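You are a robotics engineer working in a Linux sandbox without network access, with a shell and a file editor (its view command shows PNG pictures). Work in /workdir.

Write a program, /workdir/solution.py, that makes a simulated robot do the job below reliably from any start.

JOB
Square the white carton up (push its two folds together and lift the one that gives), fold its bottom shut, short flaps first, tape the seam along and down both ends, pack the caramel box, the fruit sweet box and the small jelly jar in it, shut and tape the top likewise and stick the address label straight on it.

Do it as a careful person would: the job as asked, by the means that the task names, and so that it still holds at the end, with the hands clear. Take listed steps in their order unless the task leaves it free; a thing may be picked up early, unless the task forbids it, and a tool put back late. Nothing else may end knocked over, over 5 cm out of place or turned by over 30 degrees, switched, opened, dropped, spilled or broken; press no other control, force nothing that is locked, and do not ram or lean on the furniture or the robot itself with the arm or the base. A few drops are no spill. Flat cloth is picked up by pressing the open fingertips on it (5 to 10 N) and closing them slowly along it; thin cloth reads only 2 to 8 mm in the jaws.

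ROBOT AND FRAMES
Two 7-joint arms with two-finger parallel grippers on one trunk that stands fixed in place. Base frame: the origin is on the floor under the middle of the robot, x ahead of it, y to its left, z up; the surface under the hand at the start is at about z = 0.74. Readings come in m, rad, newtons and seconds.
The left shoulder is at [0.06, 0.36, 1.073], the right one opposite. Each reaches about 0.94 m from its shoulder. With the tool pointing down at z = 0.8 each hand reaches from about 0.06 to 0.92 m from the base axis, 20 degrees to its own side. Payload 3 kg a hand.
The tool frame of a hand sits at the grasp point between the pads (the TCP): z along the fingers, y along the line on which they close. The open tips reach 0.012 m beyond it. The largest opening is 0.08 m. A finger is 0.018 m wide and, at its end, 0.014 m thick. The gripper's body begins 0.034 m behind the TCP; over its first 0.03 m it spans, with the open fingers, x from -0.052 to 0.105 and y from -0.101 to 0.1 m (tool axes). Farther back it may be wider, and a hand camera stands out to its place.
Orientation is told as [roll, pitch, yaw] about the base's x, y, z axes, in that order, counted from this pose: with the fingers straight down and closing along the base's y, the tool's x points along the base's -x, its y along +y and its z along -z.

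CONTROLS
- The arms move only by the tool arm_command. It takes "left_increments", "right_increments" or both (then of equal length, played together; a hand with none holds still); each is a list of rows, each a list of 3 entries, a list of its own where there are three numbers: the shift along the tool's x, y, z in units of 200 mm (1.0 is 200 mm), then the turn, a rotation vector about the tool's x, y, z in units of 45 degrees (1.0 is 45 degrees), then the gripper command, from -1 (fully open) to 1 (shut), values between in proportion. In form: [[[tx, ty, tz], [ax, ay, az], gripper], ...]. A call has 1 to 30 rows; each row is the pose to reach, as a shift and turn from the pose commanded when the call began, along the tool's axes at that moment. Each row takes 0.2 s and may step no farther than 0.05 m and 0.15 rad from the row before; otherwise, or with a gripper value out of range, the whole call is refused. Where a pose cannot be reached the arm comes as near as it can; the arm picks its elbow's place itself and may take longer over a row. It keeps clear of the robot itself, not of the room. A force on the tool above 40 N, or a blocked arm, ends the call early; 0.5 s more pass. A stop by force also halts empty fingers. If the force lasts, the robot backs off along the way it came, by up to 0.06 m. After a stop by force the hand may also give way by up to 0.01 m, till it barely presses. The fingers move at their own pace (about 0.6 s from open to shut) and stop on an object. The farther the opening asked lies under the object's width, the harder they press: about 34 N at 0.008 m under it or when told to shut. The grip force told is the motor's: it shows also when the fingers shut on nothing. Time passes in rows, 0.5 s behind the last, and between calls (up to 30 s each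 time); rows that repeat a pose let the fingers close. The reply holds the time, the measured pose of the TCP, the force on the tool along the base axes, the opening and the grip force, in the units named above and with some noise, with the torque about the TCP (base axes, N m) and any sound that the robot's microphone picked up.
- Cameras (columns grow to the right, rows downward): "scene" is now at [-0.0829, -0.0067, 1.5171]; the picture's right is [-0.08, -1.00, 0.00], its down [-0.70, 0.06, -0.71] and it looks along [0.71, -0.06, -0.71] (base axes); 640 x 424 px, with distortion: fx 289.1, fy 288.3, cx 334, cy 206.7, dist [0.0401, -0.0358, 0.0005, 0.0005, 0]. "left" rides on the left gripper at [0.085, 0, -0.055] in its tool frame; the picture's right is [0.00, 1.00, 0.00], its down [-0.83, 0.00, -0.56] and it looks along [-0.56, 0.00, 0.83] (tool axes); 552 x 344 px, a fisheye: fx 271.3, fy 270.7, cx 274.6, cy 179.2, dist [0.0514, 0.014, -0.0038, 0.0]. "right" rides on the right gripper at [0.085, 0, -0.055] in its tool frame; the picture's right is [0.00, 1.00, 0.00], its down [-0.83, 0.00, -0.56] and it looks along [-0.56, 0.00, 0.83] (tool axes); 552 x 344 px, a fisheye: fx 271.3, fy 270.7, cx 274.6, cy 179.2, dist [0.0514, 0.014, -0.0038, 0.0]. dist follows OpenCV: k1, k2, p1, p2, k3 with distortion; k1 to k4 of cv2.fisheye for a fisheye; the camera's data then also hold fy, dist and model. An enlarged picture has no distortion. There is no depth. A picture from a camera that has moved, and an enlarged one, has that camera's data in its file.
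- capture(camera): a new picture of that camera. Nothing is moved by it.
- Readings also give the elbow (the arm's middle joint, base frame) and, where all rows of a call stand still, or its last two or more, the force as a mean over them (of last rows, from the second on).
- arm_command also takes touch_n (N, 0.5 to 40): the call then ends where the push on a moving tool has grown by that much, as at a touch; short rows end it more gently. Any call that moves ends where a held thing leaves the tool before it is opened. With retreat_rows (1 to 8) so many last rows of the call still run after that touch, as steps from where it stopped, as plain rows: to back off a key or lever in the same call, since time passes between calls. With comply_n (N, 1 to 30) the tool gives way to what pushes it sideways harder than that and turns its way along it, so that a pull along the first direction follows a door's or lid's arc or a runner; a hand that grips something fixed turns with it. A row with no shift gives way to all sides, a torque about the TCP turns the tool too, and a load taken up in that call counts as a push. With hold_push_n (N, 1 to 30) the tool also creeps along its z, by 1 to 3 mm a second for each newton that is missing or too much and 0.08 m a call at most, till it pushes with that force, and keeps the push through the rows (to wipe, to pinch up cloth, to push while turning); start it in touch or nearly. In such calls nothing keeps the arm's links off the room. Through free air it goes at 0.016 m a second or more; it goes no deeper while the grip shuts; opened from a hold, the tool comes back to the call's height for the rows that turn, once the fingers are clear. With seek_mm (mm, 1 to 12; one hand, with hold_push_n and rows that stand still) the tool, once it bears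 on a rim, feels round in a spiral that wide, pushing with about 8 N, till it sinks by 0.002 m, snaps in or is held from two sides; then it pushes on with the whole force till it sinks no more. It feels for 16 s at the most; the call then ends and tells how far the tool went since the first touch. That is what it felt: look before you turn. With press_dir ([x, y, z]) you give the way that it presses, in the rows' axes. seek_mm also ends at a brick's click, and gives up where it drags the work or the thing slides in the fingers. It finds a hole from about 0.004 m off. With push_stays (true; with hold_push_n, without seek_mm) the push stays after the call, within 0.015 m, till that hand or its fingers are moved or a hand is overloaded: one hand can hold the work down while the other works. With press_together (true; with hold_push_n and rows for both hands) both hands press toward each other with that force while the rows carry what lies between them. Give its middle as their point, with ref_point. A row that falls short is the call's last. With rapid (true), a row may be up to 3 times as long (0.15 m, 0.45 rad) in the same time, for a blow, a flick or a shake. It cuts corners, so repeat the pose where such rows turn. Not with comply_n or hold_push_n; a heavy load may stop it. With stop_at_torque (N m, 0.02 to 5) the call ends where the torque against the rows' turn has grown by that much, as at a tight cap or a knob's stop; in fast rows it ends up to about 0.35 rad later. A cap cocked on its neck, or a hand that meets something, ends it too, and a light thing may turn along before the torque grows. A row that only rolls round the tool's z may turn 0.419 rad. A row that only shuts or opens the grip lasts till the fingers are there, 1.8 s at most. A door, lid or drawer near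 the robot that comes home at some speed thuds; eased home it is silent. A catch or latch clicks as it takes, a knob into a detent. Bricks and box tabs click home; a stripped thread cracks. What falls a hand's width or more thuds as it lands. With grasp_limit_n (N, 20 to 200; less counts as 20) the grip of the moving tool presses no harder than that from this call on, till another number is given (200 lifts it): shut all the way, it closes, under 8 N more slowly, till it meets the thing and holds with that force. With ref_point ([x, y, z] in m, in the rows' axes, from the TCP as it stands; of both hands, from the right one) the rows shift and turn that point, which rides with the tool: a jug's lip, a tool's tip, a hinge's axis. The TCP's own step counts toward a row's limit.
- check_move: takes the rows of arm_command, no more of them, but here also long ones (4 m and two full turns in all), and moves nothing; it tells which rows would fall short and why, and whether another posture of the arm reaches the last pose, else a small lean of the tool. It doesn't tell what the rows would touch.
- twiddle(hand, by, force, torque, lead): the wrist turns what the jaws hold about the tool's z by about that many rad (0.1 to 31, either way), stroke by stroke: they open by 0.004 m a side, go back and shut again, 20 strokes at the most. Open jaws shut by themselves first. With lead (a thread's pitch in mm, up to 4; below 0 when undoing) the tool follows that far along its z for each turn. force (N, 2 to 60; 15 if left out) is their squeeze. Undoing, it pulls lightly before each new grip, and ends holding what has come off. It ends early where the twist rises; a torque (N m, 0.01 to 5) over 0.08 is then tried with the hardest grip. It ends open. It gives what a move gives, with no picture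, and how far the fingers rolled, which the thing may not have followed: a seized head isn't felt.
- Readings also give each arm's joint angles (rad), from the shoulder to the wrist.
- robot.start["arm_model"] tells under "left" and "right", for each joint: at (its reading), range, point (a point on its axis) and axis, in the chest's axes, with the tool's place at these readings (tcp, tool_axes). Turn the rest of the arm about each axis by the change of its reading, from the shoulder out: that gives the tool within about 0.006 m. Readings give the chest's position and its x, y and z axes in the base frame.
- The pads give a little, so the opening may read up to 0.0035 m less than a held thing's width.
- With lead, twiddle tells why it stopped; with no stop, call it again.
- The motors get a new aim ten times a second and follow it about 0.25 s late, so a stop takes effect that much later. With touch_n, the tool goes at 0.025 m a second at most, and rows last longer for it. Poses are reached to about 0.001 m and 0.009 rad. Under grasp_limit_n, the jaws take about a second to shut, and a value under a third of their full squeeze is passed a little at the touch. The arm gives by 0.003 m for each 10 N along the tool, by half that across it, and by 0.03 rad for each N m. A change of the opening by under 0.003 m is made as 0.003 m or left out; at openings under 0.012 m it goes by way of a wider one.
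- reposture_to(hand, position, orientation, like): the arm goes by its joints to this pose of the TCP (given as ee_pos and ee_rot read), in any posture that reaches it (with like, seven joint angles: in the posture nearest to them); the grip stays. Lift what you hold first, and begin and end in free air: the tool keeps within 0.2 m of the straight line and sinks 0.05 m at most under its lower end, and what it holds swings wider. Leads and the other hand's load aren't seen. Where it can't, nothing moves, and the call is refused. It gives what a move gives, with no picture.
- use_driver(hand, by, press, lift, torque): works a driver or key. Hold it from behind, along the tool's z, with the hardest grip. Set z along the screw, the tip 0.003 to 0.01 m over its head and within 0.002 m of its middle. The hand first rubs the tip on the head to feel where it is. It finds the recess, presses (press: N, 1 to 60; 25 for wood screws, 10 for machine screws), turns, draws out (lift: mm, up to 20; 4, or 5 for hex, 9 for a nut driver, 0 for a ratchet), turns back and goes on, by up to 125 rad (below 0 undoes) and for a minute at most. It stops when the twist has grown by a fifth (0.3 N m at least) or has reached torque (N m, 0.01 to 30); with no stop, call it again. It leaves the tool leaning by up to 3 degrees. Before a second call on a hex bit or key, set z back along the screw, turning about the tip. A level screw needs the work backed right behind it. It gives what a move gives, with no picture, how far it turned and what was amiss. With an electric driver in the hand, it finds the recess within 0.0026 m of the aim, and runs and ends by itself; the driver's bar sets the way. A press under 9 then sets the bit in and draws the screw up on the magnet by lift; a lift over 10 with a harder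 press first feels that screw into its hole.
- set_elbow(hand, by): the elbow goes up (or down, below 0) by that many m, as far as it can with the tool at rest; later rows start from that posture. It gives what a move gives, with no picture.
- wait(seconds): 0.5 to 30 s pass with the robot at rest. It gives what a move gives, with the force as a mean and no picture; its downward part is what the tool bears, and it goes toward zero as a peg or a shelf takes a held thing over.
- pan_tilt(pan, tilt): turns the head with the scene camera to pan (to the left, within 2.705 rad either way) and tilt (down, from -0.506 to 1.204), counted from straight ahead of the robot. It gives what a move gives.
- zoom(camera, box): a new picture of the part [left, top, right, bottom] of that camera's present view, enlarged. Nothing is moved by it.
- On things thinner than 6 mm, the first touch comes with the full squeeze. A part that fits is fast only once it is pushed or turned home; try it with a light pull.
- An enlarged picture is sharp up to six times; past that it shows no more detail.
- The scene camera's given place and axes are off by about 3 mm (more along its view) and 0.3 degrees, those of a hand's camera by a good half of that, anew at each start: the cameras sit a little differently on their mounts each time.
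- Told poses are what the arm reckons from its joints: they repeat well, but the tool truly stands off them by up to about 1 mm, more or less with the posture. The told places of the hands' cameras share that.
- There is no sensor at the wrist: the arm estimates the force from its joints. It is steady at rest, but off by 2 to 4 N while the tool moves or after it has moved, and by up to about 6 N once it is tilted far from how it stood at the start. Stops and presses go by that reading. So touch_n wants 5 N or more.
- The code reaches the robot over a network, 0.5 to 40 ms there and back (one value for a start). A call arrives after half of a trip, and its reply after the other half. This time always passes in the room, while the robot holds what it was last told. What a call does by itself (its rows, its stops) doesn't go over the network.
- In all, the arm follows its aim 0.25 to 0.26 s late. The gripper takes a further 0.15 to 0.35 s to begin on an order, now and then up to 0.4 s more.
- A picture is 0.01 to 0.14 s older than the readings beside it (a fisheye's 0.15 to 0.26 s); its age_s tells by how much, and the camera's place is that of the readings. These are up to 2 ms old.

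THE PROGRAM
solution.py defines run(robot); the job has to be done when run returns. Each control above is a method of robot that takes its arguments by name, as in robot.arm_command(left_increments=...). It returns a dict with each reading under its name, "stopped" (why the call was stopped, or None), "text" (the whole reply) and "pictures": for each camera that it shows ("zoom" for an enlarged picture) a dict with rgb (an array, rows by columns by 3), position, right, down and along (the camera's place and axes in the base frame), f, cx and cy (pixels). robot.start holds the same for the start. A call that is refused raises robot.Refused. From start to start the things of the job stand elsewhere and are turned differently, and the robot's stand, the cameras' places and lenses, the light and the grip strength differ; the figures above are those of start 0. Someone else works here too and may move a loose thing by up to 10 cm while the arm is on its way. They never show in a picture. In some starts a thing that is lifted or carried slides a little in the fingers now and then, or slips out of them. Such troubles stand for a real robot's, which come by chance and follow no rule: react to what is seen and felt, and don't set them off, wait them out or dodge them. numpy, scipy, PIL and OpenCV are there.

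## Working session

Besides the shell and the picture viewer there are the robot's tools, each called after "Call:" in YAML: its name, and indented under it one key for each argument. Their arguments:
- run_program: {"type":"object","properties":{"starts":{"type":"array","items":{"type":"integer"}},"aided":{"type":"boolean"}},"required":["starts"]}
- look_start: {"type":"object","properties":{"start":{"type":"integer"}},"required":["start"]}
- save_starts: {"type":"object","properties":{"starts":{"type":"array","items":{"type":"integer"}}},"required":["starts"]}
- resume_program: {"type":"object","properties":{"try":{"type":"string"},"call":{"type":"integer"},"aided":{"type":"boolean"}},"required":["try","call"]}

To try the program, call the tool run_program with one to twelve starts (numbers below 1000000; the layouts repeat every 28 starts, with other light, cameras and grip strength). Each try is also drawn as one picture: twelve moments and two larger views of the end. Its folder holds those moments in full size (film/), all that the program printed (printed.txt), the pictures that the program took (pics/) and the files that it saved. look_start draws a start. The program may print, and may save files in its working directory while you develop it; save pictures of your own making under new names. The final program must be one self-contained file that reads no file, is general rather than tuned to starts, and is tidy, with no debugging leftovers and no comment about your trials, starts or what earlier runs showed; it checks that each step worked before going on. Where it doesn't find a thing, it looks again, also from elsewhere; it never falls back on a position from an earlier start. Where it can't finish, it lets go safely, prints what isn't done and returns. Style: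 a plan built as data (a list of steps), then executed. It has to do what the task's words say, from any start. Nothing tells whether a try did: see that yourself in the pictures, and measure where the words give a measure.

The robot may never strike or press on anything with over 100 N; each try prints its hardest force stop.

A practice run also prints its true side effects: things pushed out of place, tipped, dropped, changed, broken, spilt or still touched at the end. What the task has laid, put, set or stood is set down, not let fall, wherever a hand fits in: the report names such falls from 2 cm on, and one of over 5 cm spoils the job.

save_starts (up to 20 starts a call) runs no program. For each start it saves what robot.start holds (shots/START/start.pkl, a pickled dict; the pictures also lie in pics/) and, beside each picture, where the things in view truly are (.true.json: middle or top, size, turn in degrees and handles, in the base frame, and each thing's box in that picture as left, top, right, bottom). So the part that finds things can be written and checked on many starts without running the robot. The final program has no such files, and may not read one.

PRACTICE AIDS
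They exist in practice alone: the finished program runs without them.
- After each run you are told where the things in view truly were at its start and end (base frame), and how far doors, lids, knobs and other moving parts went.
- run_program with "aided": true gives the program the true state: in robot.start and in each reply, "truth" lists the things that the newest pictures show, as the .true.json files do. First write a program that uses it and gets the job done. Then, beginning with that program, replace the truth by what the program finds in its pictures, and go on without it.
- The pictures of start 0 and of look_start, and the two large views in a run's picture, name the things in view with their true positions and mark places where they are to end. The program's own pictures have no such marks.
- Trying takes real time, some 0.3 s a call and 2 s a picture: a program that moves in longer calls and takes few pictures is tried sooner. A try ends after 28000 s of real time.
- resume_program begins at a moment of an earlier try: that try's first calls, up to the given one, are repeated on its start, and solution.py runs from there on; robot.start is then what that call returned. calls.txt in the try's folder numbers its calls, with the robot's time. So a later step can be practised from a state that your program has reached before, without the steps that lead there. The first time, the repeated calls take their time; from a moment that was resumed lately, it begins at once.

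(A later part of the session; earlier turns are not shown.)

View /workdir/runs/113_start1023/film.png

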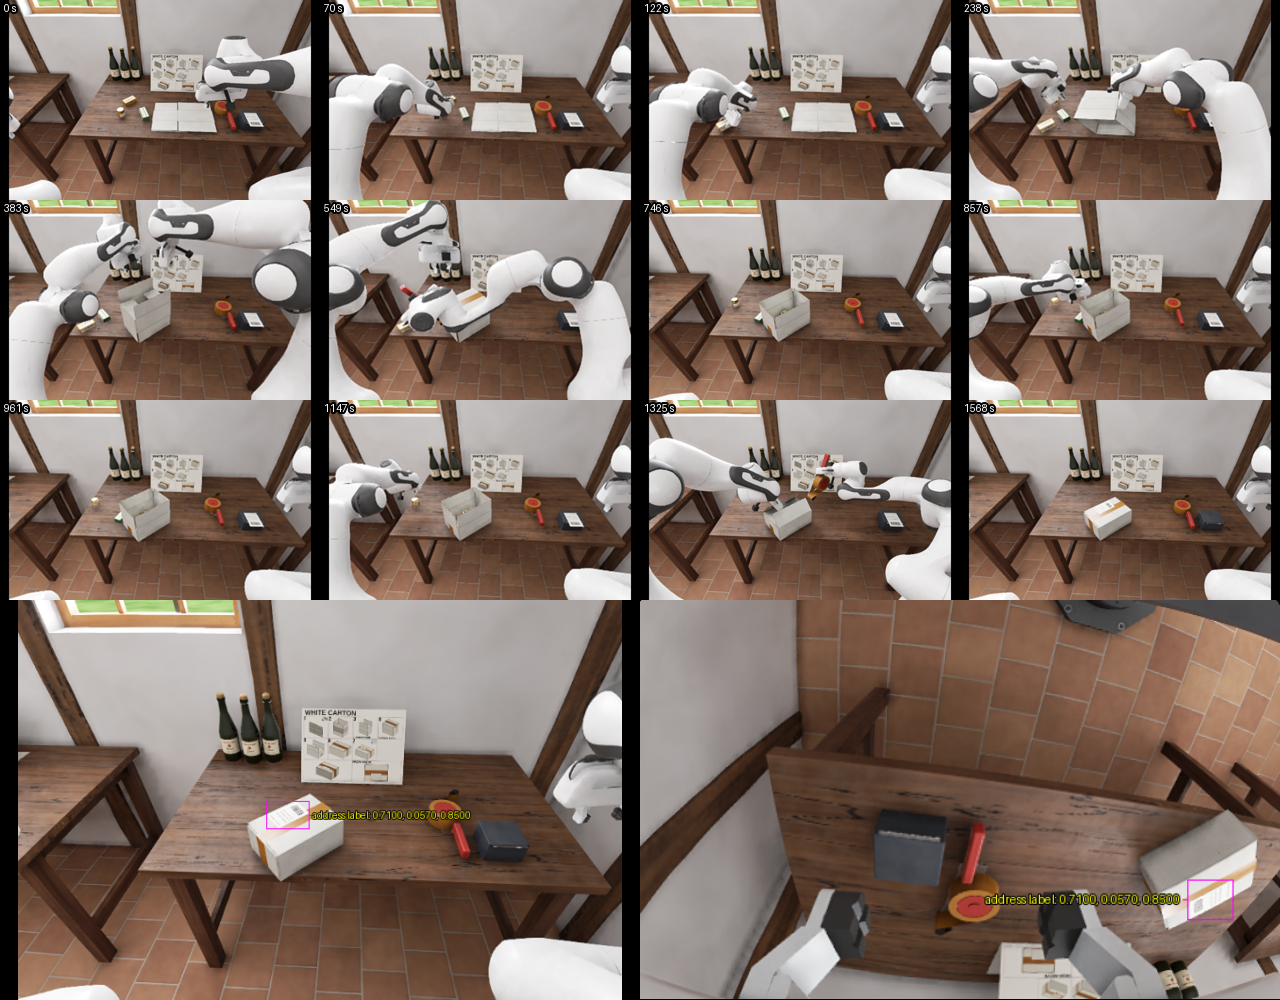

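```bash
cd /workdir && sed -n 1244,1760p solution.py
```

```text
# ---------------------------------------------------------------- finding and handling things

BOTTOM_UP, UPRIGHT = 2 * HIGH + FLAP + CARD / 2, 2 * HIGH + CARD    # heights of the carton

# What can be carried: its width in the jaws, the grip that it bears, the turn after which it looks the same, balls that cover it.
Load = namedtuple('Load', 'width force period balls')
LOADS = {name: Load(width - 0.002, 20, 30 if name == JAR else 180,
                    [(x, 0, height / 2 + 0.008, width / 2 + 0.006) for x in np.linspace(-1, 1, 3) * (length - width) / 2])
         for name, (length, width, height) in GOODS.items()}
LOADS['tape gun'] = Load(0.022, 200, 360, GUN_BALLS)


def carried(balls, grip):
    return [(*grip.inverse().at(*ball[:3]), ball[3]) for ball in balls]


class Job:
    """What is known of the things on the table, and the ways of finding and handling them."""

    def __init__(self, robot):
        self.rig = Rig(robot)
        self.places = {}
        self.looks = {name: [thing] for name, thing in THINGS.items()}
        self.carton = None
        self.held = {}
        self.gripped = {}
        self.layout = None
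        self.bench = None
        self.pinch = None
        self.tries = 0

    def note(self, name, place):
        self.places[name] = vec(*place)
        self.rig.room[name] = placed(self.looks[name][0].blocks, laid(*place))

    def note_tube(self, x, y, yaw, angle):
        self.places['tube'] = vec(x, y, yaw, angle)
        self.rig.room['carton'] = placed([block((-0.135, 0.13 + 2 * WIDE * max(0, cos(angle))), (-0.14, 0.14), (0, 0.18))], laid(x, y, yaw))

    def note_carton(self, **changes):
        self.carton = self.carton.changed(**changes)
        self.rig.room['carton'] = self.carton.blocks()

    def find(self, name, views, area):
        """Looks for a thing within an area of these views; tells whether it is there."""
        under = ('table', 'flat carton') if name in GOODS else ('table',)
        others = [box for n in (*THINGS, 'carton') if n not in (name, *under) for box in self.rig.room.get(n, [])]
        found = [(*match(view, thing, outline, area, others), thing)
                 for view in views for thing in self.looks[name] for outline in thing.outlines]
        score, place, share, thing = max(found, key=lambda entry: entry[0] + 0.5 * entry[2] - entry[3].sure)
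        if min(score, share) < thing.sure:
            return False
        self.looks[name].sort(key=lambda look: look is not thing)
        self.note(name, place)
        return True

    def search(self, *names, closely=False):
        """Looks for things all over the table: with the head, and then or instead closely with the hands."""
        rig = self.rig
        rig.park(*HANDS)
        whole = rig.view('scene')
        if 'table' not in self.places and not self.find('table', [whole], Box((0.88, 0, 0), np.eye(3), (0.2, 0.4, 0))):
            raise Failed('the table is not to be seen')
        table = laid(*self.places['table'])
        for name in names:
            rig.room.pop(name, None)

        def vantages():
            if not closely:
                yield [whole] + [rig.view('scene', [table.at(*p) for p in oblong(0.33, 0.45, 0, -0.07, y)]) for y in (0.25, -0.25)]
            for y in (0.45, 0.15, -0.15, -0.45):
                yield self.look_at(table.at(-0.15, y, 0), [HANDS[y < 0]])

        for views in vantages():
            names = [name for name in names if not self.find(name, views, Box(
                table.at(0.1 if name == 'leaflet' else -0.1, 0, 0), table.R, (0.16 if name == 'leaflet' else 0.28, 0.68, 0)))]
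            if not names:
                return
        raise Failed('the %s is not to be seen' % names[0])

    def find_fallen(self, name):
        """Looks for a thing that has fallen, and sees from close by which way up it lies."""
        for looks, closely in product(FALLEN[name], (False, True)):
            self.looks[name] = list(looks)
            with suppress(Failed):
                self.search(name, closely=closely)
                if name in GOODS:
                    self.looks[name] = sum(FALLEN[name], [])
                if all(self.find(name, self.look_at(laid(*self.places[name]).p, HANDS, name in GOODS), around(self.places[name], 0.22))
                       for _ in range(2)):
                    del self.looks[name][1:]
                    return
        self.looks[name] = [THINGS[name]]
        raise Failed('the %s is not to be seen' % name)

    def look_at(self, target, hands, plumb=False):
        """Views of the target from above, aslant or plumb, by those of the hands that get there, or else by the head."""
        rig, cameras = self.rig, []
        for hand in sorted(hands, key=lambda hand: norm(rig.pose(hand).p - target)):
            eye = Pose((0.04, 0, 0.225), leaning(X, 34, -X), 0.08) if plumb else Pose((0.139, 0, 0.277), axes(-Z, X), 0.08)
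            with suppress(Unreachable):
                rig.approach(hand, [[Pose(target, turn(Z, -SIDE[hand] * a)) @ eye] for a in (140, 110, 170, 80)], dislike=0.15)
                cameras.append(hand)
                if plumb:
                    break
        return [rig.view(camera) for camera in sorted(cameras) or ['scene']]

    def reach_for(self, hand, name, paths, dislike=0.0):
        """Takes the hand to a thing and looks at it from there, till it lies as expected; gives the path that was chosen."""
        for tried in range(4):
            expected = self.places[name]
            index = self.rig.approach(hand, paths(laid(*expected)), [name], dislike)
            if not self.find(name, [self.rig.view(hand)], around(expected, 0.13)):
                self.search(name, closely=tried % 2)
                continue
            swing = wrap(self.places[name][2] - expected[2], 180) * (name != JAR)
            self.note(name, (*self.places[name][:2], expected[2] + swing))
            if norm(self.places[name][:2] - expected[:2]) < 0.025 and abs(swing) < 8:
                return index, paths(laid(*self.places[name]))[index]
        raise Failed('the %s does not stay where it is' % name)

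    def measure(self, views, place, doubt):
        """The share of the carton's outline that the views show near this place, its place in them, and its skew."""
        doubts = vec(doubt, doubt, 400 * doubt, 4, 4, 4, 4, 4)
        values, share = fit(views, self.carton.panels, [*place, 0, 0, 0, 0, 0], doubts, 0.008 + 0.8 * doubt)
        return share * (abs(values[3]) < 8), values[:3], values[3]

    def sight(self, hands=HANDS):
        """Measures where the standing carton is, and pushes it back if it has left the place chosen for it."""
        rig = self.rig
        for tried in range(5):
            views = self.look_at(self.carton.at(0, 0, -0.03), hands)
            share, place, skew = found = self.measure(views, self.carton.place, 0.02)
            if share < 0.75:
                share, place, skew = max(found, self.measure(views, hunt(views[0], self.carton.panels, place), 0.02), key=itemgetter(0))
            if share < 0.52:
                rig.park(*HANDS)
                self.note_carton(place=hunt(rig.view('scene'), self.carton.panels, self.carton.place))
                continue
            self.note_carton(place=place, skew=skew)
            if norm((place - self.bench) / (1, 1, 250)) < 0.025 / (1 + self.tries) + 0.005 * tried or not self.push_carton():
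                return views
        raise Failed('the carton does not stand as it should')

    def push_carton(self):
        """Pushes the standing carton toward its place, away from the table's edge first; tells whether a hand could do so."""
        rig, pushed = self.rig, False
        u, w, _ = laid(*self.bench).R.T
        ahead = [(along * ((laid(*self.bench).p - self.carton.pose.p) @ along), along, axis) for along, axis in ((u, X), (w, Y))]
        for shift, along, axis in sorted(ahead, key=lambda option: -option[0][0]):
            goal = vec(*(self.carton.pose.p + shift)[:2], self.bench[2])
            if norm((goal - self.carton.place) / (1, 1, 250)) > 0.006:
                paths = push_paths(self.carton, goal, -np.sign(shift @ along) * axis)
                with suppress(Failed):
                    hand, index = rig.approach_either(paths, ['carton', 'pushed'])
                    *push, away = paths[index]
                    rig.move(hand, *push, step=0.005, touch_n=12)
                    rig.move(hand, rig.pose(hand) + (away.p - push[-1].p))
                    self.note_carton(place=goal)
                    pushed = True
        return pushed

    def confirm(self, views):
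        """Makes sure from these views that the carton still stands where it was measured, and gives its place in them."""
        share, place, _ = self.measure(views, self.carton.place, 0.005)
        if share < 0.43 - 0.05 * self.tries or norm(place[:2] - self.carton.place[:2]) > 0.015 + 0.003 * self.tries:
            raise Failed('the carton has moved')
        return place

    def close_in(self, paths):
        """Takes both hands to the carton; gives the path that each of them is to follow."""
        self.sight()
        chosen = self.rig.approach_both(paths(self.carton), ['carton'])
        self.confirm([self.rig.view(camera) for camera in (*HANDS, 'scene')])
        return chosen

    def lower(self, hand, goal, beyond=0.0, force=8):
        """Lowers the hand to the goal or till it touches; tells how far above the goal it ended."""
        rig = self.rig
        if rig.pose(hand).p[2] < goal.p[2] + 0.024 or not rig.move(hand, goal + Z * 0.02, step=0.005, touch_n=12):
            rig.move(hand, goal - Z * beyond, step=0.0013, touch_n=force)
        return rig.pose(hand).p[2] - goal.p[2]

    def rise(self, hand, by):
        self.rig.move(hand, self.rig.pose(hand) + Z * by)

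    def drag(self, hand, path, force):
        """Presses the fingertips on a thing and slides it over the table; it turns only while it slides, so the way may have loops."""
        rig, (_, start, end, away) = self.rig, path
        loops = max(0, round((abs(heading(end.R @ start.R[0])) - 100 * norm(end.p - start.p)) / 4))
        poses = [start, *between([start, end], 0.006, 0.009 if loops else 0.03)]
        rig.move(hand, start + Z * 0.015)
        self.lower(hand, start, 0.012, 6)
        rig.press(hand, [rig.pose(hand)] * 4, -Z, force)
        rig.press(hand, [pose + 0.008 * (turn(Z, a) @ X - X) for pose, a in zip(poses, np.linspace(0, 360 * loops, len(poses)))], -Z, force)
        rig.move(hand, away)

    def slide(self, hand, name, goal, point, force, opening=0.06):
        """Drags a thing by this point of it till it lies at the goal."""
        for tried in range(3 * self.tries, 3 * self.tries + 5):
            _, path = self.reach_for(hand, name, lambda pose: drag_paths(pose, laid(*goal), point, opening), 0.02)
            if norm(path[2].p - path[1].p) < 0.008 + 0.002 * tried and abs(wrap(self.places[name][2] - goal[2])) < 3 + tried:
                return
            self.drag(hand, path, force)
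            self.note(name, goal)
        raise Failed('the %s does not slide along' % name)

    def grasp(self, hand, name, over, grip, up, **unusual):
        """Comes down on a thing, shuts the jaws and lifts it; tells whether it came along."""
        rig, (width, force, _, _) = self.rig, LOADS[name]._replace(**unusual)
        rig.move(hand, over)
        if not rig.move(hand, between([over, grip], 0.011)[-6], step=0.005, touch_n=12) and self.lower(hand, grip) < 0.004:
            rig.jaws(hand, 0, grasp_limit_n=force)
            if abs(rig.width(hand) - width) < 0.007:
                lost = rig.move(hand, grip.jaws(0) + Z * 0.01, up.jaws(0), step=0.01)
                if not lost and abs(rig.width(hand) - width) < 0.007:
                    del rig.room[name]
                    self.gripped[hand] = width
                    return True
        rig.jaws(hand, grip.opening)
        rig.move(hand, up.jaws(grip.opening))
        return False

    def take(self, hand, name, grips, dislike=0.0, skews=(0,)):
        """Picks a thing up with one of these grips; jaws that come down askew turn it as they shut."""
        choices = [(grip, grip.turned(turn(Z, spin + skew), 0).jaws(0.08 if skew else grip.opening))
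                   for skew in skews for grip in grips for spin in range(0, 360, LOADS[name].period)]
        for _ in range(4):
            index, (over, grip) = self.reach_for(hand, name, lambda pose: [[above(pose @ g), pose @ g] for _, g in choices], dislike)
            if self.grasp(hand, name, over, grip, over):
                return self.hold(hand, name, choices[index][0])
            self.find_fallen(name)
            if self.looks[name][0] is not THINGS[name]:
                raise Failed('the %s has fallen over' % name)
        raise Failed('the %s cannot be gripped' % name)

    def hold(self, hand, name, grip):
        self.held[hand] = name, grip
        self.rig.load[hand] = carried(LOADS[name].balls, grip)

    def has_lost(self, hand):
        return abs(self.rig.width(hand) - self.gripped[hand]) > 0.01

    def check_hold(self, hand):
        name, _ = self.held[hand]
        if self.has_lost(hand):
            self.let_go(hand, 0.08)
            self.find_fallen(name)
            raise Failed('the %s has slipped out of the hand' % name)

    def back_off(self):
        """Lifts the hands clear of whatever they are near, takes them aside, and looks for what they have lost."""
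        rig = self.rig
        hands = sorted(HANDS, key=lambda hand: -rig.pose(hand).p[2])
        for hand, _ in product(hands, range(6)):
            with suppress(Failed):
                if rig.clearance(hand, rig.joints(hand)[None], ['arm'])[0] < 0.02:
                    rig.move(hand, rig.pose(hand) + Z * 0.05, step=0.005, touch_n=15)
        for hand in hands * 2:
            with suppress(Failed):
                rig.park(hand)
        for hand in list(self.held):
            with suppress(Failed):
                self.check_hold(hand)

    def give_up(self):
        """Sets down what the hands hold, each thing where it was taken from."""
        for hand, (name, _) in list(self.held.items()):
            with suppress(Failed):
                self.put(hand, [self.places[name] + Z * spin for spin in range(0, 360, 90)])
        self.back_off()

    def let_go(self, hand, opening):
        self.rig.jaws(hand, opening)
        self.rig.load[hand] = []
        del self.held[hand]

    def put(self, hand, places, dislike=0.02, droop=0.0):
        """Sets what the hand holds, which may hang lower by so much, down at one of these places on the table."""
        name, grip = self.held[hand]
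        paths = [[above(goal) + Z * droop, goal + Z * 0.012] for place in places for goal in [laid(*place) @ grip.jaws(0)]]
        index = self.rig.approach(hand, paths, dislike=dislike)
        over, near = paths[index]
        self.check_hold(hand)
        self.rig.move(hand, near + Z * 0.003, step=0.005, touch_n=15)
        if self.has_lost(hand) or self.lower(hand, near - Z * 0.012, 0.001) > 0.04 + droop:
            self.rig.move(hand, over)
            raise Failed('the %s has not come down on the table as it should' % name)
        self.let_go(hand, grip.opening)
        self.note(name, places[index])
        self.rig.move(hand, over.jaws(grip.opening))


def around(place, reach):
    return Box((*place[:2], 0), np.eye(3), (reach, reach, 0))


def above(grip):
    """Where a hand waits before it goes to this grip."""
    return grip + unit(Z - grip.R[:, 2]) * 0.1


# ---------------------------------------------------------------- the steps

SETTING_TIME = 20    # seconds for which a crease is held so that it springs back less
FIRM = 14    # the downward push, in N, that keeps the lying carton from sliding while it is bent
FARTHER = vec(0.012, 0.012, 0)    # a small step away from the right shoulder

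# Where the flat carton is clear of the gun, where it is opened and where it then stands;
# where the gun lay, where it can be gripped, where it waits and whether that is elsewhere; balls that fill the room for the work.
Layout = namedtuple('Layout', 'clear flat bench home berth parking aside needed')


def footprint(place, x, y):
    """Points just over the table that fill these ranges."""
    return plane(placed([block(x, y, (0.01, 0.01))], laid(*place))[0], 0.02).reshape(-1, 3)


def survey(job):
    """Finds the things on the table; the goods, which may look alike from afar, are made sure of from close by."""
    job.search(*(name for name in THINGS if name not in ('table', *GOODS)))
    try:
        job.search(FRUIT, CARAMEL, JAR)
        for name in GOODS:
            if not job.find(name, job.look_at(laid(*job.places[name]).p, HANDS, plumb=True), around(job.places[name], 0.05)):
                raise Failed('the %s is not where it seemed to be' % name)
    except Failed:
        job.search(*GOODS, closely=True)
    job.rig.park(*HANDS)


def gun_blocks(place):
    return placed(THINGS['tape gun'].blocks, laid(*place))


def gun_fits(rig, place, margin=0.014, play=0.015):
    """Whether the gun can lie at this place with so much play, and with a margin for the hand round its handle."""
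    pose, grip = laid(*place), laid(*place) @ GUN_GRIP
    balls = np.vstack([[(*GUN_GRIP.at(*ball[:3]), ball[3] + margin) for ball in HAND_BALLS], GUN_BALLS + vec(0, 0, 0, play)])
    return ((rig.gaps(pose.all(balls), ['table', 'tape gun']) > balls[:, 3]).all()
            and (distance(rig.room['table'], pose.all(GUN_BALLS) - Z * 0.2) < -0.04).all()
            and bool(rig.imagine(['tape gun'], carried(GUN_BALLS, GUN_GRIP)).ways(
                'right', [[above(grip), grip, grip + 0.01 * X]], ['arm', 'table'])))


def gun_gap(rig, place, side):
    """How far the gun, which lies upright (1) or overturned (-1), is from other things and from the table's edge."""
    balls = laid(*place).all(GUN_BALLS * vec(1, side, 1, 1))
    return min(rig.gaps(balls, ['table', 'tape gun', 'leaflet']).min(), -distance(rig.room['table'], balls - Z * 0.2).max())


def gun_hoists(rig, place, side, play):
    """Whether the gun can be lifted from this place by the end of its handle, with so much reach to spare."""
    roomy = ([path[1] + play * X, *path, path[-1] + play * X] for path in hoist_paths(laid(*place), side)
             if rig.hand_gap('right', between(path), ['table', 'tape gun']) > 0.02)
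    return gun_gap(rig, place, side) > 0.025 and bool(rig.ways('right', roomy, ['tape gun'], 1))


def gun_landings(rig, place, camera):
    return [path for path in landing_paths(laid(*place), camera) if rig.imagine().hand_gap('right', path, ['table', 'tape gun']) > 0.015]


def gun_lands(rig, place):
    """Whether the gun can be laid down at this place when it hangs by the end of its handle."""
    return gun_fits(rig, place, 0.03, 0.03) and all(
        rig.ways('right', gun_landings(rig, place, camera), ['arm', 'table', 'tape gun'], 1) for camera in (1, -1))


def places_round(near, reach, yaws=(0,)):
    """Places round this one, the nearest first."""
    shifts = np.union1d(steps(-reach, reach, 0.02).round(2), steps(-0.1, 0.1, 0.01).round(2))
    return [near + shift for shift in sorted(product(shifts, shifts, yaws), key=lambda shift: norm(shift / vec(1, 1, 150)))]


def gun_berth(places, suits):
    for place in filter(suits, places):
        return place
    raise Unreachable('there is no room to grip the tape gun')


def swept(rig, **ways):
    """The balls that the arms sweep low over the table along these ways."""
    balls = np.vstack([np.c_[middles.reshape(-1, 3), np.tile(radii, len(middles))]
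                       for hand, way in ways.items() for middles, radii in [rig.balls(hand, way.track, way.opening)]])
    return balls[balls[:, 2] - balls[:, 3] < TABLE + 0.08]


def rehearse(rig, place):
    """How awkward the work is with the carton at this place, and the room that the arms need before it is packed."""
    gun, stages = carried(GUN_BALLS, GUN_GRIP), []
    for height in (BOTTOM_UP, UPRIGHT):
        bare, half, shut = (Carton(place, height, *flaps) for flaps in ((0, 0), (90, 0), (90, 90)))
        legs = tape_legs(shut, GUN_GRIP)
        if height == BOTTOM_UP:
            stages += [(shut, [], flip_paths(shut))]
        else:
            stages += [(bare, [], {'left': [packing_path(bare, name, BERTHS[name].grip)], 'right': [[rest('right')]]}) for name in GOODS]
        stages += [(shut, gun, {'left': [path[1:] for path in steady_paths(shut)], 'right': [sum(legs, [])]}),
                   (shut, gun, {'left': [straddle_path(shut)], 'right': [sum(legs[:3], [])]}),
                   (half, [], long_flap_paths(half)), (bare, [], short_flap_paths(bare))]
    cost, needed = 0, []
    for carton, load, paths in stages:
        trial = rig.imagine(['tape gun'] if load else [], load, carton=carton.blocks())
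        pairs = trial.pairs(paths, ['carton'])
        if not pairs:
            return np.inf, None
        cost += pairs[0].cost
        if carton.height == BOTTOM_UP:
            needed.append(swept(trial, left=pairs[0].left, right=pairs[0].right))
    return cost, np.vstack(needed)


def cheapest(options):
    return min(options, key=itemgetter(0), default=(np.inf, None, None))


def choose_bench(rig, table, berth):
    """The best of the likely places for the standing carton: how awkward it is, the room that it needs, and the place."""
    benches = [vec(*table.at(depth - 0.373, y, 0)[:2], yaw)
               for depth, y, yaw in product((0.105, 0.125, 0.145), steps(-0.4, 0.4, 0.025), (-49, -53, -57, -61))]
    benches.sort(key=lambda place: norm((place - (0.57, 0.35 * place[0] - 0.165, -56)) / (0.08, 0.06, 8)))
    free = (place for place in benches if place[1] < min(0.12, 0.8 * place[0] - 0.37)
            and rig.gaps(footprint(place, (-0.13, 0.13), (-0.09, 0.09)), ['table']).min() > 0.04
            and ('tape gun' not in rig.room or gun_fits(rig.imagine(carton=Carton(place - 0.015 * Y, BOTTOM_UP).blocks()), berth)))
    rated, found = ((*rehearse(rig, place), place) for place in islice(free, 40)), []
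    for option in (option for option in rated if option[0] < np.inf):
        found.append(option)
        if cheapest(found)[0] < 9.4 + 0.4 * len(found):
            break
    return cheapest(found)


def flat_area(place):
    return footprint(place, FOLDS, (-0.14, 0.14))


def flat_places(rig, table, lying):
    """Places to which the flat carton can be slid from where it lies, the nearest first."""
    places = [vec(*table.at(depth - 0.373, y, 0)[:2], lying[2] + swing)
              for depth, y, swing in product(steps(0.105, 0.245, 0.02), steps(-0.1, 0.36, 0.015), (0, -10, -20))]
    least = min(0.012, rig.gaps(flat_area(lying), ['table']).min()) - 0.004
    for place in sorted([lying, *places], key=lambda place: norm((place - lying) / (1, 1, 100))):
        if all(rig.gaps(flat_area(passed), ['table']).min() > least for passed in np.linspace(place, lying, 10)):
            yield place


def choose_flat(rig, table, lying, bench):
    """The best of the near places for opening the carton: how awkward it is, the room that it needs, and the place."""
    def rated():
        free = (place for place in flat_places(rig, table, lying)
                if rig.hand_gap('right', opening_paths(laid(*place))['right'][0], ['table']) > 0.025)
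        for place in islice(free, 0, None, 2):
            for pair in rig.pairs(opening_paths(laid(*place)))[:1]:
                for cost, hand, way in stand_up_ways(rig, laid(*place), 90, bench)[:1]:
                    stretched = not rig.ways('right', opening_paths(laid(*(place + FARTHER)))['right'], ['arm'])
                    yield (pair.cost + cost + 8 * norm((place - lying) / (1, 1, 100)) + stretched,
                           np.vstack([swept(rig, left=pair.left), swept(rig, **{hand: way})]), place)

    return cheapest(islice(rated(), 6))


def lay_out(job, aside):
    """The places for the work, with the gun left near its own place or set aside, and how awkward they are."""
    table, lying, home = laid(*job.places['table']), job.places['flat carton'], job.places['tape gun']
    rig = job.rig.imagine([*GOODS, 'flat carton', 'tape gun'])

    def with_gun(place):
        return rig.imagine(**{'tape gun': gun_blocks(place)})

    clear, berth = lying, gun_berth(places_round(home, 0.1), partial(gun_fits, rig))
    cost, needed, bench = choose_bench(rig if aside else with_gun(berth), table, berth)
    if bench is None:
        return np.inf, None
    parking = berth
    if aside:
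        work = (placed([block((-0.2, 0.28), (-0.11, 0.11), (0, 0.3))], laid(*bench))
                + placed([block((-0.3, 0.3), (-0.05, 0.5), (0, 0.02))], laid(*home)))
        parking = gun_berth(places_round(berth + (0.04, -0.38, 0), 0.3, (0, 40, -40)), partial(gun_fits, rig.imagine(work=work)))
        clear = next((place for place in flat_places(with_gun(home), table, lying)
                      if distance(gun_blocks(berth), flat_area(place)).min() > 0.025), lying)
    further, more, flat = choose_flat(with_gun(parking if aside else home), table, clear, bench)
    if flat is None:
        return np.inf, None
    points = np.vstack([*map(flat_area, (lying, (lying + flat) / 2, clear, flat)), footprint(bench, (-0.24, 0.2), (-0.12, 0.12))])
    return cost + further + 2 * aside, Layout(clear, flat, bench, home, berth, parking, aside,
                                              np.vstack([needed, more, np.insert(points, 3, 0, axis=1)]))


def plan_places(job):
    options = [lay_out(job, False)]
    if options[0][0] > 16:
        with suppress(Unreachable):
            options.append(lay_out(job, True))
    job.layout = cheapest(options)[1]
    if job.layout is None:
        raise Failed('there is no place where both arms can work on the carton')


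def stand_up_ways(rig, flat, angle, bench):
    """The best way of each hand that can stand the carton up, the better one first."""
    return sorted((way.cost, hand, way) for hand in HANDS
                  for way in rig.ways(hand, stand_up_paths(flat, angle, bench, hand), ['arm', 'carton'], 0.1)[:1])


def lies_free(job, name, place, margin):
    """Whether one of the goods at this place is so far from the room needed for the work."""
    needed = job.layout.needed
    return (distance(placed(goods_blocks(name), laid(*place)), needed[:, :3]) > needed[:, 3] + margin).all()


def free_spots(job, name):
    """Spots on the table, turned in any way, round which there is room for the left hand; the handiest first."""
    table = laid(*job.places['table'])
    points = np.array([table.at(x, y, 0.01) for x, y in product(steps(-0.28, 0.08, 0.04), steps(-0.4, 0.6, 0.04))])
    gaps = job.rig.gaps(points, ['table', name])
    order = np.argsort(norm(points[:, :2] - (0.55, 0.4)) - 4 * np.minimum(gaps, 0.14))
    return [vec(*points[i, :2], yaw) for i in order if gaps[i] > 0.08 for yaw in range(0, 360, 45)]
```

```bash
cd /workdir && sed -n 1760,2200p solution.py
```

```text
    return [vec(*points[i, :2], yaw) for i in order if gaps[i] > 0.08 for yaw in range(0, 360, 45)]


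def free_goods(job, name):
    """Drags one of the goods that lies hemmed in to the nearest spot with room for the fingers."""
    rig, lying, (length, width, height) = job.rig, job.places[name], GOODS[name] / 2

    def gap(spot):
        points = footprint(spot, (-length, length), (-width, width))
        return min(rig.gaps(points, ['table', name]).min(), 0.03 - distance(rig.room['table'], points - Z * 0.2).max())

    least = min(0.02, gap(lying) - 0.002)
    goal = next((spot for spot in places_round(lying, 0.2)
                 if gap(spot) > 0.045 and min(map(gap, np.linspace(lying, spot, 8))) > least
                 and (job.tries < 2 or packable(rig, name, spot))), lying)
    if norm(goal - lying) > 0.02:
        rig.park('right')
        job.slide('left', name, goal, (0, 0, 2 * height), 5, 0.02)


def right_goods(job, name):
    """Turns one of the goods that has fallen over upright again: by quarter turns, or else first to where it can be turned."""
    rig, upright, last = job.rig, THINGS[name], TIPPED[name][0]

    def reaches(spot, grip):
        at = laid(*spot) @ grip
        return any(way.cost < 1.5 for way in rig.imagine().ways('left', [[above(at), at, at + 0.02 * X]], ['arm', name]))

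    def awkwardness(spot):
        look = job.looks[name][0]
        return 0 if look is upright or reaches(spot, quarter_turn(look)[0]) else 1 + abs(spot[2] - 180)

    for _ in range(8):
        look = job.looks[name][0]
        if look is upright:
            return
        if 'left' not in job.held:
            moves = [(*quarter_turn(look), upright if look is last else last), *((grip, grip, look) for grip in level_grips(look))]
            paths = [[above(at), at, above(at)] for grip, _, _ in moves for at in [laid(*job.places[name]) @ grip]]
            rig.park('right')
            index = rig.approach('left', paths, [name], 2)
            if not job.grasp('left', name, *paths[index], width=2 * look.blocks[0].half[1] - 0.002):
                job.find_fallen(name)
                continue
            _, grip, job.looks[name][0] = moves[index]
            job.hold('left', name, grip)
        spots = islice((spot for spot in free_spots(job, name) if reaches(spot, job.held['left'][1])), 150)
        job.put('left', sorted(spots, key=awkwardness)[:24])
        if job.looks[name][0] is upright:
            job.find_fallen(name)
    raise Failed('the %s cannot be stood upright again' % name)


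def recover_goods(job, name):
    """After a mishap, finds one of the goods again and gets it to lie free and upright."""
    if job.tries and 'left' not in job.held:
        job.find_fallen(name)
        if job.looks[name][0] is THINGS[name] and (name != JAR or job.tries > 1):
            with suppress(Failed):
                free_goods(job, name)
    right_goods(job, name)


def shift_goods(job, name, suits):
    """Moves one of the goods to a free spot that suits: if possible one from which it can be packed."""
    rig, table, (length, width, _) = job.rig, laid(*job.places['table']), GOODS[name] / 2

    def remoteness(spot):
        beyond = norm(spot[:2] - (SHOULDER * FLIP['left'])[:2]) - (0.84 if name == JAR else 0.755)
        return (beyond > 0) * (1 + 10 * beyond + abs(spot[2]) / 45) + norm((spot - table.at(0 if name == JAR else -0.4, 0.8, 0))[:2])

    spots = [vec(*table.at(x, y, 0)[:2], heading(table.R[:, 0]) + yaw)
             for x, y, yaw in product(steps(-0.31, 0.1, 0.025), steps(0.1, 0.64, 0.025), (0, 45, -45, 90))]
    spots = list(islice((spot for spot in sorted(spots, key=remoteness) if suits(spot)
                         and rig.gaps(footprint(spot, (-length, length), (-width, width)), ['table', name]).min() > 0.05), 0, 60, 5))
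    if not spots:
        raise Failed('there is no room to set the %s aside' % name)
    if 'left' not in job.held:
        slants = product((-22, 22, 45), [0]) if name == JAR else product((0, 22, -22, 45), (0, 12, -12))
        grips = [goods_grip(name, pitch, roll, offset, play)
                 for pitch, roll in sorted(slants, key=lambda s: abs(s[0]) + 4 * abs(s[1])) for play in (0.02, 0.01)
                 for offset in ((0,) if name == JAR else (0, 0.025, -0.025))]
        job.take('left', name, grips, 0.02, (0,) if name == JAR else (0, 28, -28))
    job.put('left', [spot + (0, 0, spin) for spot in spots for spin in range(0, 360, LOADS[name].period)])


def packable(rig, name, place):
    """Whether one of the goods can be taken from this place with the grip that it is packed with."""
    grips = [laid(*(place + Z * spin)) @ BERTHS[name].grip for spin in range(0, 360, LOADS[name].period)]
    return bool(rig.ways('left', [[above(grip), grip, grip + 0.01 * X] for grip in grips], ['arm', name], 1))


def clear_goods(job):
    """Sets aside the goods that lie in the way or could not be packed from where they lie."""
    for name in (JAR, CARAMEL, FRUIT):
        recover_goods(job, name)
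        later = job.rig.imagine(['flat carton'], carton=Carton(job.layout.bench, UPRIGHT).blocks())
        if not (name in later.room and lies_free(job, name, job.places[name], 0.02) and packable(later, name, job.places[name])):
            shift_goods(job, name, lambda spot: lies_free(job, name, spot, 0.03))


def slide_carton(job, goal=None):
    if 'tube' not in job.places:
        job.rig.park('right')
        job.slide('left', 'flat carton', job.layout.flat if goal is None else goal, (0.085, 0, 0.012), 7)


def overbend(job, hand, hand_at):
    """Bends the lying carton on from square, lets the creases set, and eases it back.

    The hand runs ahead of the wall's arc, so that it drags the carton a little and cannot slide off its edge.
    """
    rig, angles = job.rig, steps(90, 134, 1.2)
    shift = rig.pose(hand).p - hand_at(90).p + 0.025 * unit(hand_at(91).p - hand_at(89).p)
    path = [hand_at(a) + shift for a in angles]
    rig.move(hand, path[0], step=0.004)
    for _ in range(4):
        if angles[rig.progress(hand, path)] < 130:
            rig.play({hand: path[rig.progress(hand, path) + 1:]}, touch_n=12)
    rig.robot.wait(seconds=SETTING_TIME)
    angle = angles[rig.progress(hand, path)]
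    rig.play({hand: rig.fitted(hand, [hand_at(a) + shift + Z * 0.0002 * (angle - a) for a in steps(angle, 82, 1.2)], Z)})
    job.rise(hand, 0.03)


def raise_fold(job, flat, angle):
    """Pushes the folds together and lifts the right one, from this angle of the short walls to far past square."""
    rig, u = job.rig, flat.R[:, 0]
    rig.move_both({hand: paths[0][1] + Z * 0.002 for hand, paths in opening_paths(flat, angle).items()}, 0.005, touch_n=12)
    job.lower('left', backstop(flat, angle), 0.004, 6)
    rig.move('right', lifted_fold(flat, angle) + u * 0.012, step=0.004, touch_n=12)
    rig.move('right', lifted_fold(flat, angle) - u * 0.025, step=0.002, touch_n=8)
    flat = flat + u * ((rig.pose('left').at(-TIP_HALF, 0, TIP) - flat.p) @ u + LONG)

    def arc(first, last, size):
        return [lifted_fold(flat, max(a, angle)) for a in steps(first, last, size)]

    def check(at, least, most):
        if not least < (lifted_fold(flat, max(at, angle)).p - rig.pose('right').p) @ u < most:
            raise Failed('the fold does not rise')

    for first, last in ((1, FLAT), (FLAT, 4), (4, 7), (7, 18)):
        if last >= angle:
            rig.press('right', arc(first, last, (last - first) / 8), -u, 19 + 3 * job.tries)
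            check(last, -0.004, 0.025)
    rig.play({'right': [pose - u * 0.003 for pose in arc(19, 45, 1.6)]}, touch_n=12)
    check(45, -0.015, 0.015)
    job.note_tube(*place_of(flat), 90)
    left = rig.pose('left')
    rig.move('left', left.turned(backstop(flat, 90).R @ left.R.T, left.at(TIP_HALF, 0, TIP)) + Z * 0.001)
    rig.play({'right': arc(46, 78, 1.6)})
    rig.press('right', arc(78, 87, 0.5), -Z, FIRM)
    left = rig.pose('left')
    rig.move('left', left - u * 0.032 + Z * 0.01, step=0.005)
    rig.move('left', left - u * 0.07 + Z * 0.1, left - u * 0.2 + Z * 0.15)
    overbend(job, 'right', lambda a: lifted_fold(flat, a))


def open_carton(job):
    if 'tube' in job.places:
        return
    rig = job.rig
    try:
        rig.approach_both(opening_paths(laid(*job.places['flat carton'])), ['flat carton'])
    except Unreachable:
        job.layout = job.layout._replace(flat=job.layout.flat - FARTHER)
        raise
    place, share = fit([rig.view(hand) for hand in HANDS], lambda *at: FLAT_OUTLINE.moved(laid(*at)),
                       job.places['flat carton'], vec(0.01, 0.01, 2), 0.016)
    if share < 0.3:
        raise Failed('the flat carton is no longer where it was')
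    del rig.room['flat carton']
    job.note_tube(*place, 45)
    raise_fold(job, laid(*place), FLAT)


def sight_tube(job):
    """Measures where the opened carton lies and how far it is open."""
    guess = job.places['tube'][:3]
    views = job.look_at(laid(*guess).at(0, 0, 0.12), HANDS)

    def best(guesses):
        return max((fit(views, lying_tube, values, vec(0.02, 0.02, 8, 10), 0.03) for values in guesses), key=itemgetter(1))

    values, share = best([*guess, angle] for angle in (90, 75))
    if share < 0.6:
        values, share = best([values, *([*hunt(views[0], lying_tube, [*guess, angle]), angle] for angle in (90, 70, 50, 30, 15, 4))])
    if share < 0.4:
        raise Failed('the carton is not to be seen')
    job.note_tube(*values)
    return laid(*values[:3]), values[3]


def push_back(job, flat, by):
    """Pushes the half open carton to the right by its left fold."""
    rig, u = job.rig, flat.R[:, 0]
    start = backstop(flat, FLAT).jaws(0.08) + Z * 0.002
    path = [start + Z * 0.1, start, start + u * by, start + u * (by - 0.02) + Z * 0.1]
    rig.park('right')
    rig.approach('left', [[pose + Z * 0.004 for pose in path]], ['carton', 'pushed'])
    rig.move('left', *path, step=0.005, touch_n=12)
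    job.note_tube(*place_of(flat + u * by), job.places['tube'][3])


def bend_from_above(job, flat, angle):
    """Bends the nearly square carton on with one hand on its upper wall."""
    rig, turns = job.rig, (0, 180, -30, 150, 30, 210)
    hand, index = rig.approach_either([[on_tube(flat, angle, toward) + Z * 0.03, *(on_tube(flat, a, toward) for a in steps(angle, 140, 10))]
                                       for toward in turns], ['carton'], 0.05)
    job.lower(hand, on_tube(flat, angle, turns[index]), 0.002, 5)
    rig.press(hand, [on_tube(flat, max(a, angle), turns[index]) for a in steps(angle - 12, 90, 1)], -Z, FIRM)
    overbend(job, hand, lambda a: on_tube(flat, a, turns[index]))


def square_carton(job):
    for least in (87, 86, 85, 83, 80):
        flat, angle = sight_tube(job)
        astray = (laid(*job.layout.flat).p - flat.p) @ flat.R[:, 0]
        if angle > least - 3 * job.tries:
            return
        if angle < 4:
            del job.places['tube'], job.rig.room['carton']
            job.note('flat carton', place_of(flat))
            raise Failed('the carton is still flat')
        if angle > 78:
            bend_from_above(job, flat, angle)
        elif astray > 0.03:
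            push_back(job, flat, astray + 0.01)
        else:
            job.rig.approach_both(opening_paths(flat, angle), ['carton'])
            raise_fold(job, flat, angle)
    raise Failed('the carton does not stay square')


def stand_carton_up(job):
    rig = job.rig
    flat, angle = laid(*job.places['tube'][:3]), job.places['tube'][3]
    ways = stand_up_ways(rig, flat, angle, job.layout.bench)
    if not ways:
        raise Failed('no arm can stand the carton up')
    hand = ways[0][1]
    paths = stand_up_paths(flat, angle, job.layout.bench, hand)
    rig.park(other(hand))
    before, pinch, *carry, down = paths[rig.approach(hand, paths, ['carton'], 0.1)]
    rig.move(hand, pinch, step=0.01)
    rig.jaws(hand, 0, grasp_limit_n=20)
    if not 0.001 < rig.width(hand) < 0.008:
        rig.jaws(hand, pinch.opening)
        rig.move(hand, before)
        raise Failed('the flap is not in the fingers')
    if rig.move(hand, *carry, step=0.012) or rig.width(hand) < 0.001:
        rig.jaws(hand, pinch.opening)
        raise Failed('the carton has slipped out of the hand')
    job.lower(hand, down, 0.006, 5)
    rig.jaws(hand, 0.03)
    job.rise(hand, 0.06)
    job.bench, job.carton = job.layout.bench, Carton(job.layout.bench, BOTTOM_UP)
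    job.note_carton()


def fold_short_flaps(job):
    rig = job.rig
    paths, carton = job.close_in(short_flap_paths), job.carton
    if not rig.play({hand: between(path[:-2], 0.006) for hand, path in paths.items()}, touch_n=18):
        rig.play({hand: between(path[-3:], 0.001) for hand, path in paths.items()}, touch_n=8)
    angle = 5 * min(rig.progress(hand, path) for hand, path in paths.items()) - 5
    rig.robot.wait(seconds=SETTING_TIME)
    rig.retrace(paths, 26)
    with suppress(Failed):
        rig.move_both({hand: rig.pose(hand) + carton.u * SIDE[hand] * 0.07 * (angle > 90) + Z * 0.02 for hand in HANDS})
    job.note_carton(short=min(92, 0.6 * angle))
    if angle < 138:
        raise Failed('the short flaps catch on something')


def fold_long_flaps(job):
    rig = job.rig
    paths, carton = job.close_in(long_flap_paths), job.carton
    rig.play({hand: between(path, 0.006) for hand, path in paths.items()}, touch_n=18)
    angle = 5 * min(rig.progress(hand, path) for hand, path in paths.items()) - 5
    rig.retrace(paths, 14)
    if angle < 60:
        raise Failed('the long flaps catch on the short ones')
    rig.move_both({hand: rig.pose(hand) - carton.w * SIDE[hand] * 0.03 + Z * 0.04 for hand in HANDS})
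    job.note_carton(long=45)


def slide_gun(job, goal):
    job.rig.park('left')
    if norm((goal - job.places['tape gun'])[:2]) > 0.012:
        job.slide('right', 'tape gun', goal, GUN_HUB, 10)


def free_gun(job, side, suits):
    """Slides the gun, which lies this side up, to the nearest place that suits."""
    rig, lying = job.rig, job.places['tape gun']
    least = min(0.025, gun_gap(rig, lying, side) - 0.005)
    slide_gun(job, gun_berth((place for place in places_round(lying, 0.3, (0, 30, -30, 60, -60, 90, -90))
                              if all(gun_gap(rig, passed, side) > least for passed in np.linspace(place, lying, 8))), suits))


def hoist_gun(job, side):
    """Takes the gun, which has fallen this side up, to where it can be gripped."""
    rig = job.rig
    goal = gun_berth(places_round(vec(0.65, -0.3, 0), 0.32, (0, 20, 40, -40, 80)), partial(gun_lands, rig))
    free_gun(job, side, partial(gun_hoists, rig, side=side, play=0.02 + 0.012 * job.tries))
    paths = hoist_paths(laid(*job.places['tape gun']), side)
    index = rig.approach('right', paths, ['tape gun'], 0.05)
    if job.grasp('right', 'tape gun', *paths[index], force=20):
        job.hold('right', 'tape gun', laid(*job.places['tape gun']).inverse() @ paths[index][1])
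        rig.load['right'] = [(0, 0, z, 0.08) for z in (0.13, 0.23)]
        paths = gun_landings(rig, goal, HOISTS[index][0] * side)
        *landing, down = paths[rig.approach('right', paths, ['table', 'label', 'carton'], 0.5)]
        job.check_hold('right')
        rig.move('right', *landing, step=0.005, touch_n=15)
        job.lower('right', down, 0.002)
        job.let_go('right', 0.05)
        job.rise('right', 0.1)
    job.find_fallen('tape gun')


def topple_gun(job):
    """Rolls the gun, which has fallen on its edge, on to its side; the brown tape shows at which end of the handle its head is."""
    rig, place = job.rig, job.places['tape gun']
    view = job.look_at(laid(*place).p, ['right'])[0]
    paths = topple_paths(max(laid(*place), laid(*(place + 180 * Z)),
                             key=lambda handle: np.nansum(view.colours(handle.all(circle(0.015, 0.06, 0.127))) @ (1, 0, -1))))
    _, grip, *rolled, away = paths[rig.approach('right', paths, ['tape gun'], 0.05)]
    job.lower('right', grip)
    rig.jaws('right', 0, grasp_limit_n=20)
    rig.move('right', *rolled, step=0.005, touch_n=15)
    rig.jaws('right', away.opening)
    rig.move('right', away, step=0.005)
    job.find_fallen('tape gun')


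def take_gun(job):
    if 'right' in job.held:
        return
    rig, more = job.rig, 0.007 * job.tries
    if 'tape gun' not in rig.room:
        job.find_fallen('tape gun')
    for tried in range(6):
        rig.park('left')
        if job.looks['tape gun'][0] is GUN_ON_EDGE:
            topple_gun(job)
            continue
        if job.looks['tape gun'][0] is OVERTURNED_GUN:
            hoist_gun(job, -1)
            continue
        with suppress(Unreachable):
            if not gun_fits(rig, job.places['tape gun'], 0.007 + more, 2 * more):
                free_gun(job, 1, partial(gun_fits, rig, margin=0.014 + more, play=0.007 + 2 * more))
            return job.take('right', 'tape gun', [GUN_GRIP])
        if tried % 2:
            hoist_gun(job, 1)
    raise Failed('the tape gun does not lie so that it can be taken')


def lay_gun(job, near, droop=0.0):
    """Sets the gun down as near this place as it fits."""
    job.rig.park('left')
    places = filter(partial(gun_fits, job.rig, play=0.014 + 0.02 * job.tries), places_round(near, 0.3, (0, -20, 20)))
    job.put('right', list(islice(places, 0, 21, 5)), 5, droop)


def park_gun(job):
    if job.layout.aside:
        slide_carton(job, job.layout.clear)
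        take_gun(job)
        lay_gun(job, job.layout.parking)


def hold_down(job, path, force=25):
    rig = job.rig
    rig.move('left', path[-1] + Z * 0.004, step=0.004, touch_n=force)
    rig.press('left', [rig.pose('left')] * 5, -Z, force, push_stays=True)


def bear(job, aimed, pose, way, face):
    """Presses the roller this way on a face that should pass through the point; tells how much deeper the face lies."""
    rig, depth, shut = job.rig, 0, job.rig.width('right')
    for _ in range(6):
        goal = pose + way * depth
        rig.play({'right': between([aimed, goal], 0.003) + [goal]}, aimed)
        roller = (rig.pose('right') @ job.held['right'][1].inverse()).at(*GUN_ROLLER)
        found = (roller - face) @ way + ROLLER
        found -= max(0, rig.width('right') - shut) * norm(np.cross(roller - rig.pose('right').p, way)) / PAD
        if found < depth + 0.002:
            return goal, found
        aimed, depth = goal, found
    raise Failed('the roller does not find the carton')


def roll(job, aimed, leg, shift):
    path = between([aimed, *(pose + shift for pose in leg)], 0.005)
    if job.rig.play({'right': path}, aimed, touch_n=20):
        raise Failed('the tape gun is caught')
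    return path[-1]


def change_hold(job, ahead):
    """Moves the left hand from the seam to where the right arm does not meet it on the path ahead."""
    rig, paths = job.rig, steady_paths(job.carton)
    job.rise('left', 0.05)
    theirs = rig.balls('right', follow('right', between([rig.pose('right'), *ahead]), rig.joints('right')[None])[0][0, ::2])
    rated = [(way.cost + crowding(apart(*theirs, *rig.balls('left', way.track[-1:], way.opening))), way)
             for way in rig.ways('left', paths, ['carton'])]
    for cost, way in sorted(rated, key=itemgetter(0))[:24:2]:
        if cost < np.inf and rig.travel('left', way):
            rig.jaws('left', way.opening)
            return hold_down(job, paths[way.index])
    raise Failed('the left hand finds no hold')


def check_gun(job):
    """Sees by its reel how far the gun has slid in the fingers, and sets it down if that is too far to work with."""
    rig = job.rig
    job.check_hold('right')
    view, gun = rig.view('right'), rig.pose('right') @ GUN_GRIP.inverse()
    (slid, _, lifted), share = max((fit([view], lambda *by: Outline(GUN_REEL).moved(gun + gun.R @ by), X * guess, vec(0.01, 0.003, 0.01))
                                    for guess in steps(-0.008, 0.04, 0.008)), key=itemgetter(1))
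    job.hold('right', 'tape gun', GUN_GRIP - X * (slid if share > 0.6 else 0.05))
    if share < 0.6 or slid > 0.012 or abs(lifted) > 0.007 + 0.004 * job.tries:
        lay_gun(job, job.layout.parking, 0.12)
        raise Failed('the tape gun has slid in the fingers')


def poise_gun(job, weak):
    """Takes the gun to where the tape begins; gives the tilts at the walls that suit so weak a grip, as far as the arms have room."""
    rig, carton = job.rig, job.carton
    rig.park('left')
    shut = rig.imagine([], rig.load['right'], carton=carton.changed(long=90).blocks())
    holds = [path[1:] for path in steady_paths(carton)]
    options = [(tilts, shut.pairs({'left': holds, 'right': [sum(tape_legs(carton, GUN_GRIP, *tilts), [])]}, ['carton']))
               for tilts in product(np.arange(110, 111 + 14 * weak, 7), steps(26 - 14 * weak, 34, 8))]
    weights = vec(-0.15 if job.tries % 2 else -0.05, 0.15)
    _, tilts, pairs = cheapest((pairs[0].cost + weights @ tilts, tilts, pairs) for tilts, pairs in options if pairs)
    if not pairs or not any(rig.travel('right', way) for way in {pair.right.cost: pair.right for pair in pairs}.values()):
        raise Failed('the arms find no way to tape the carton')
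    return tilts
```

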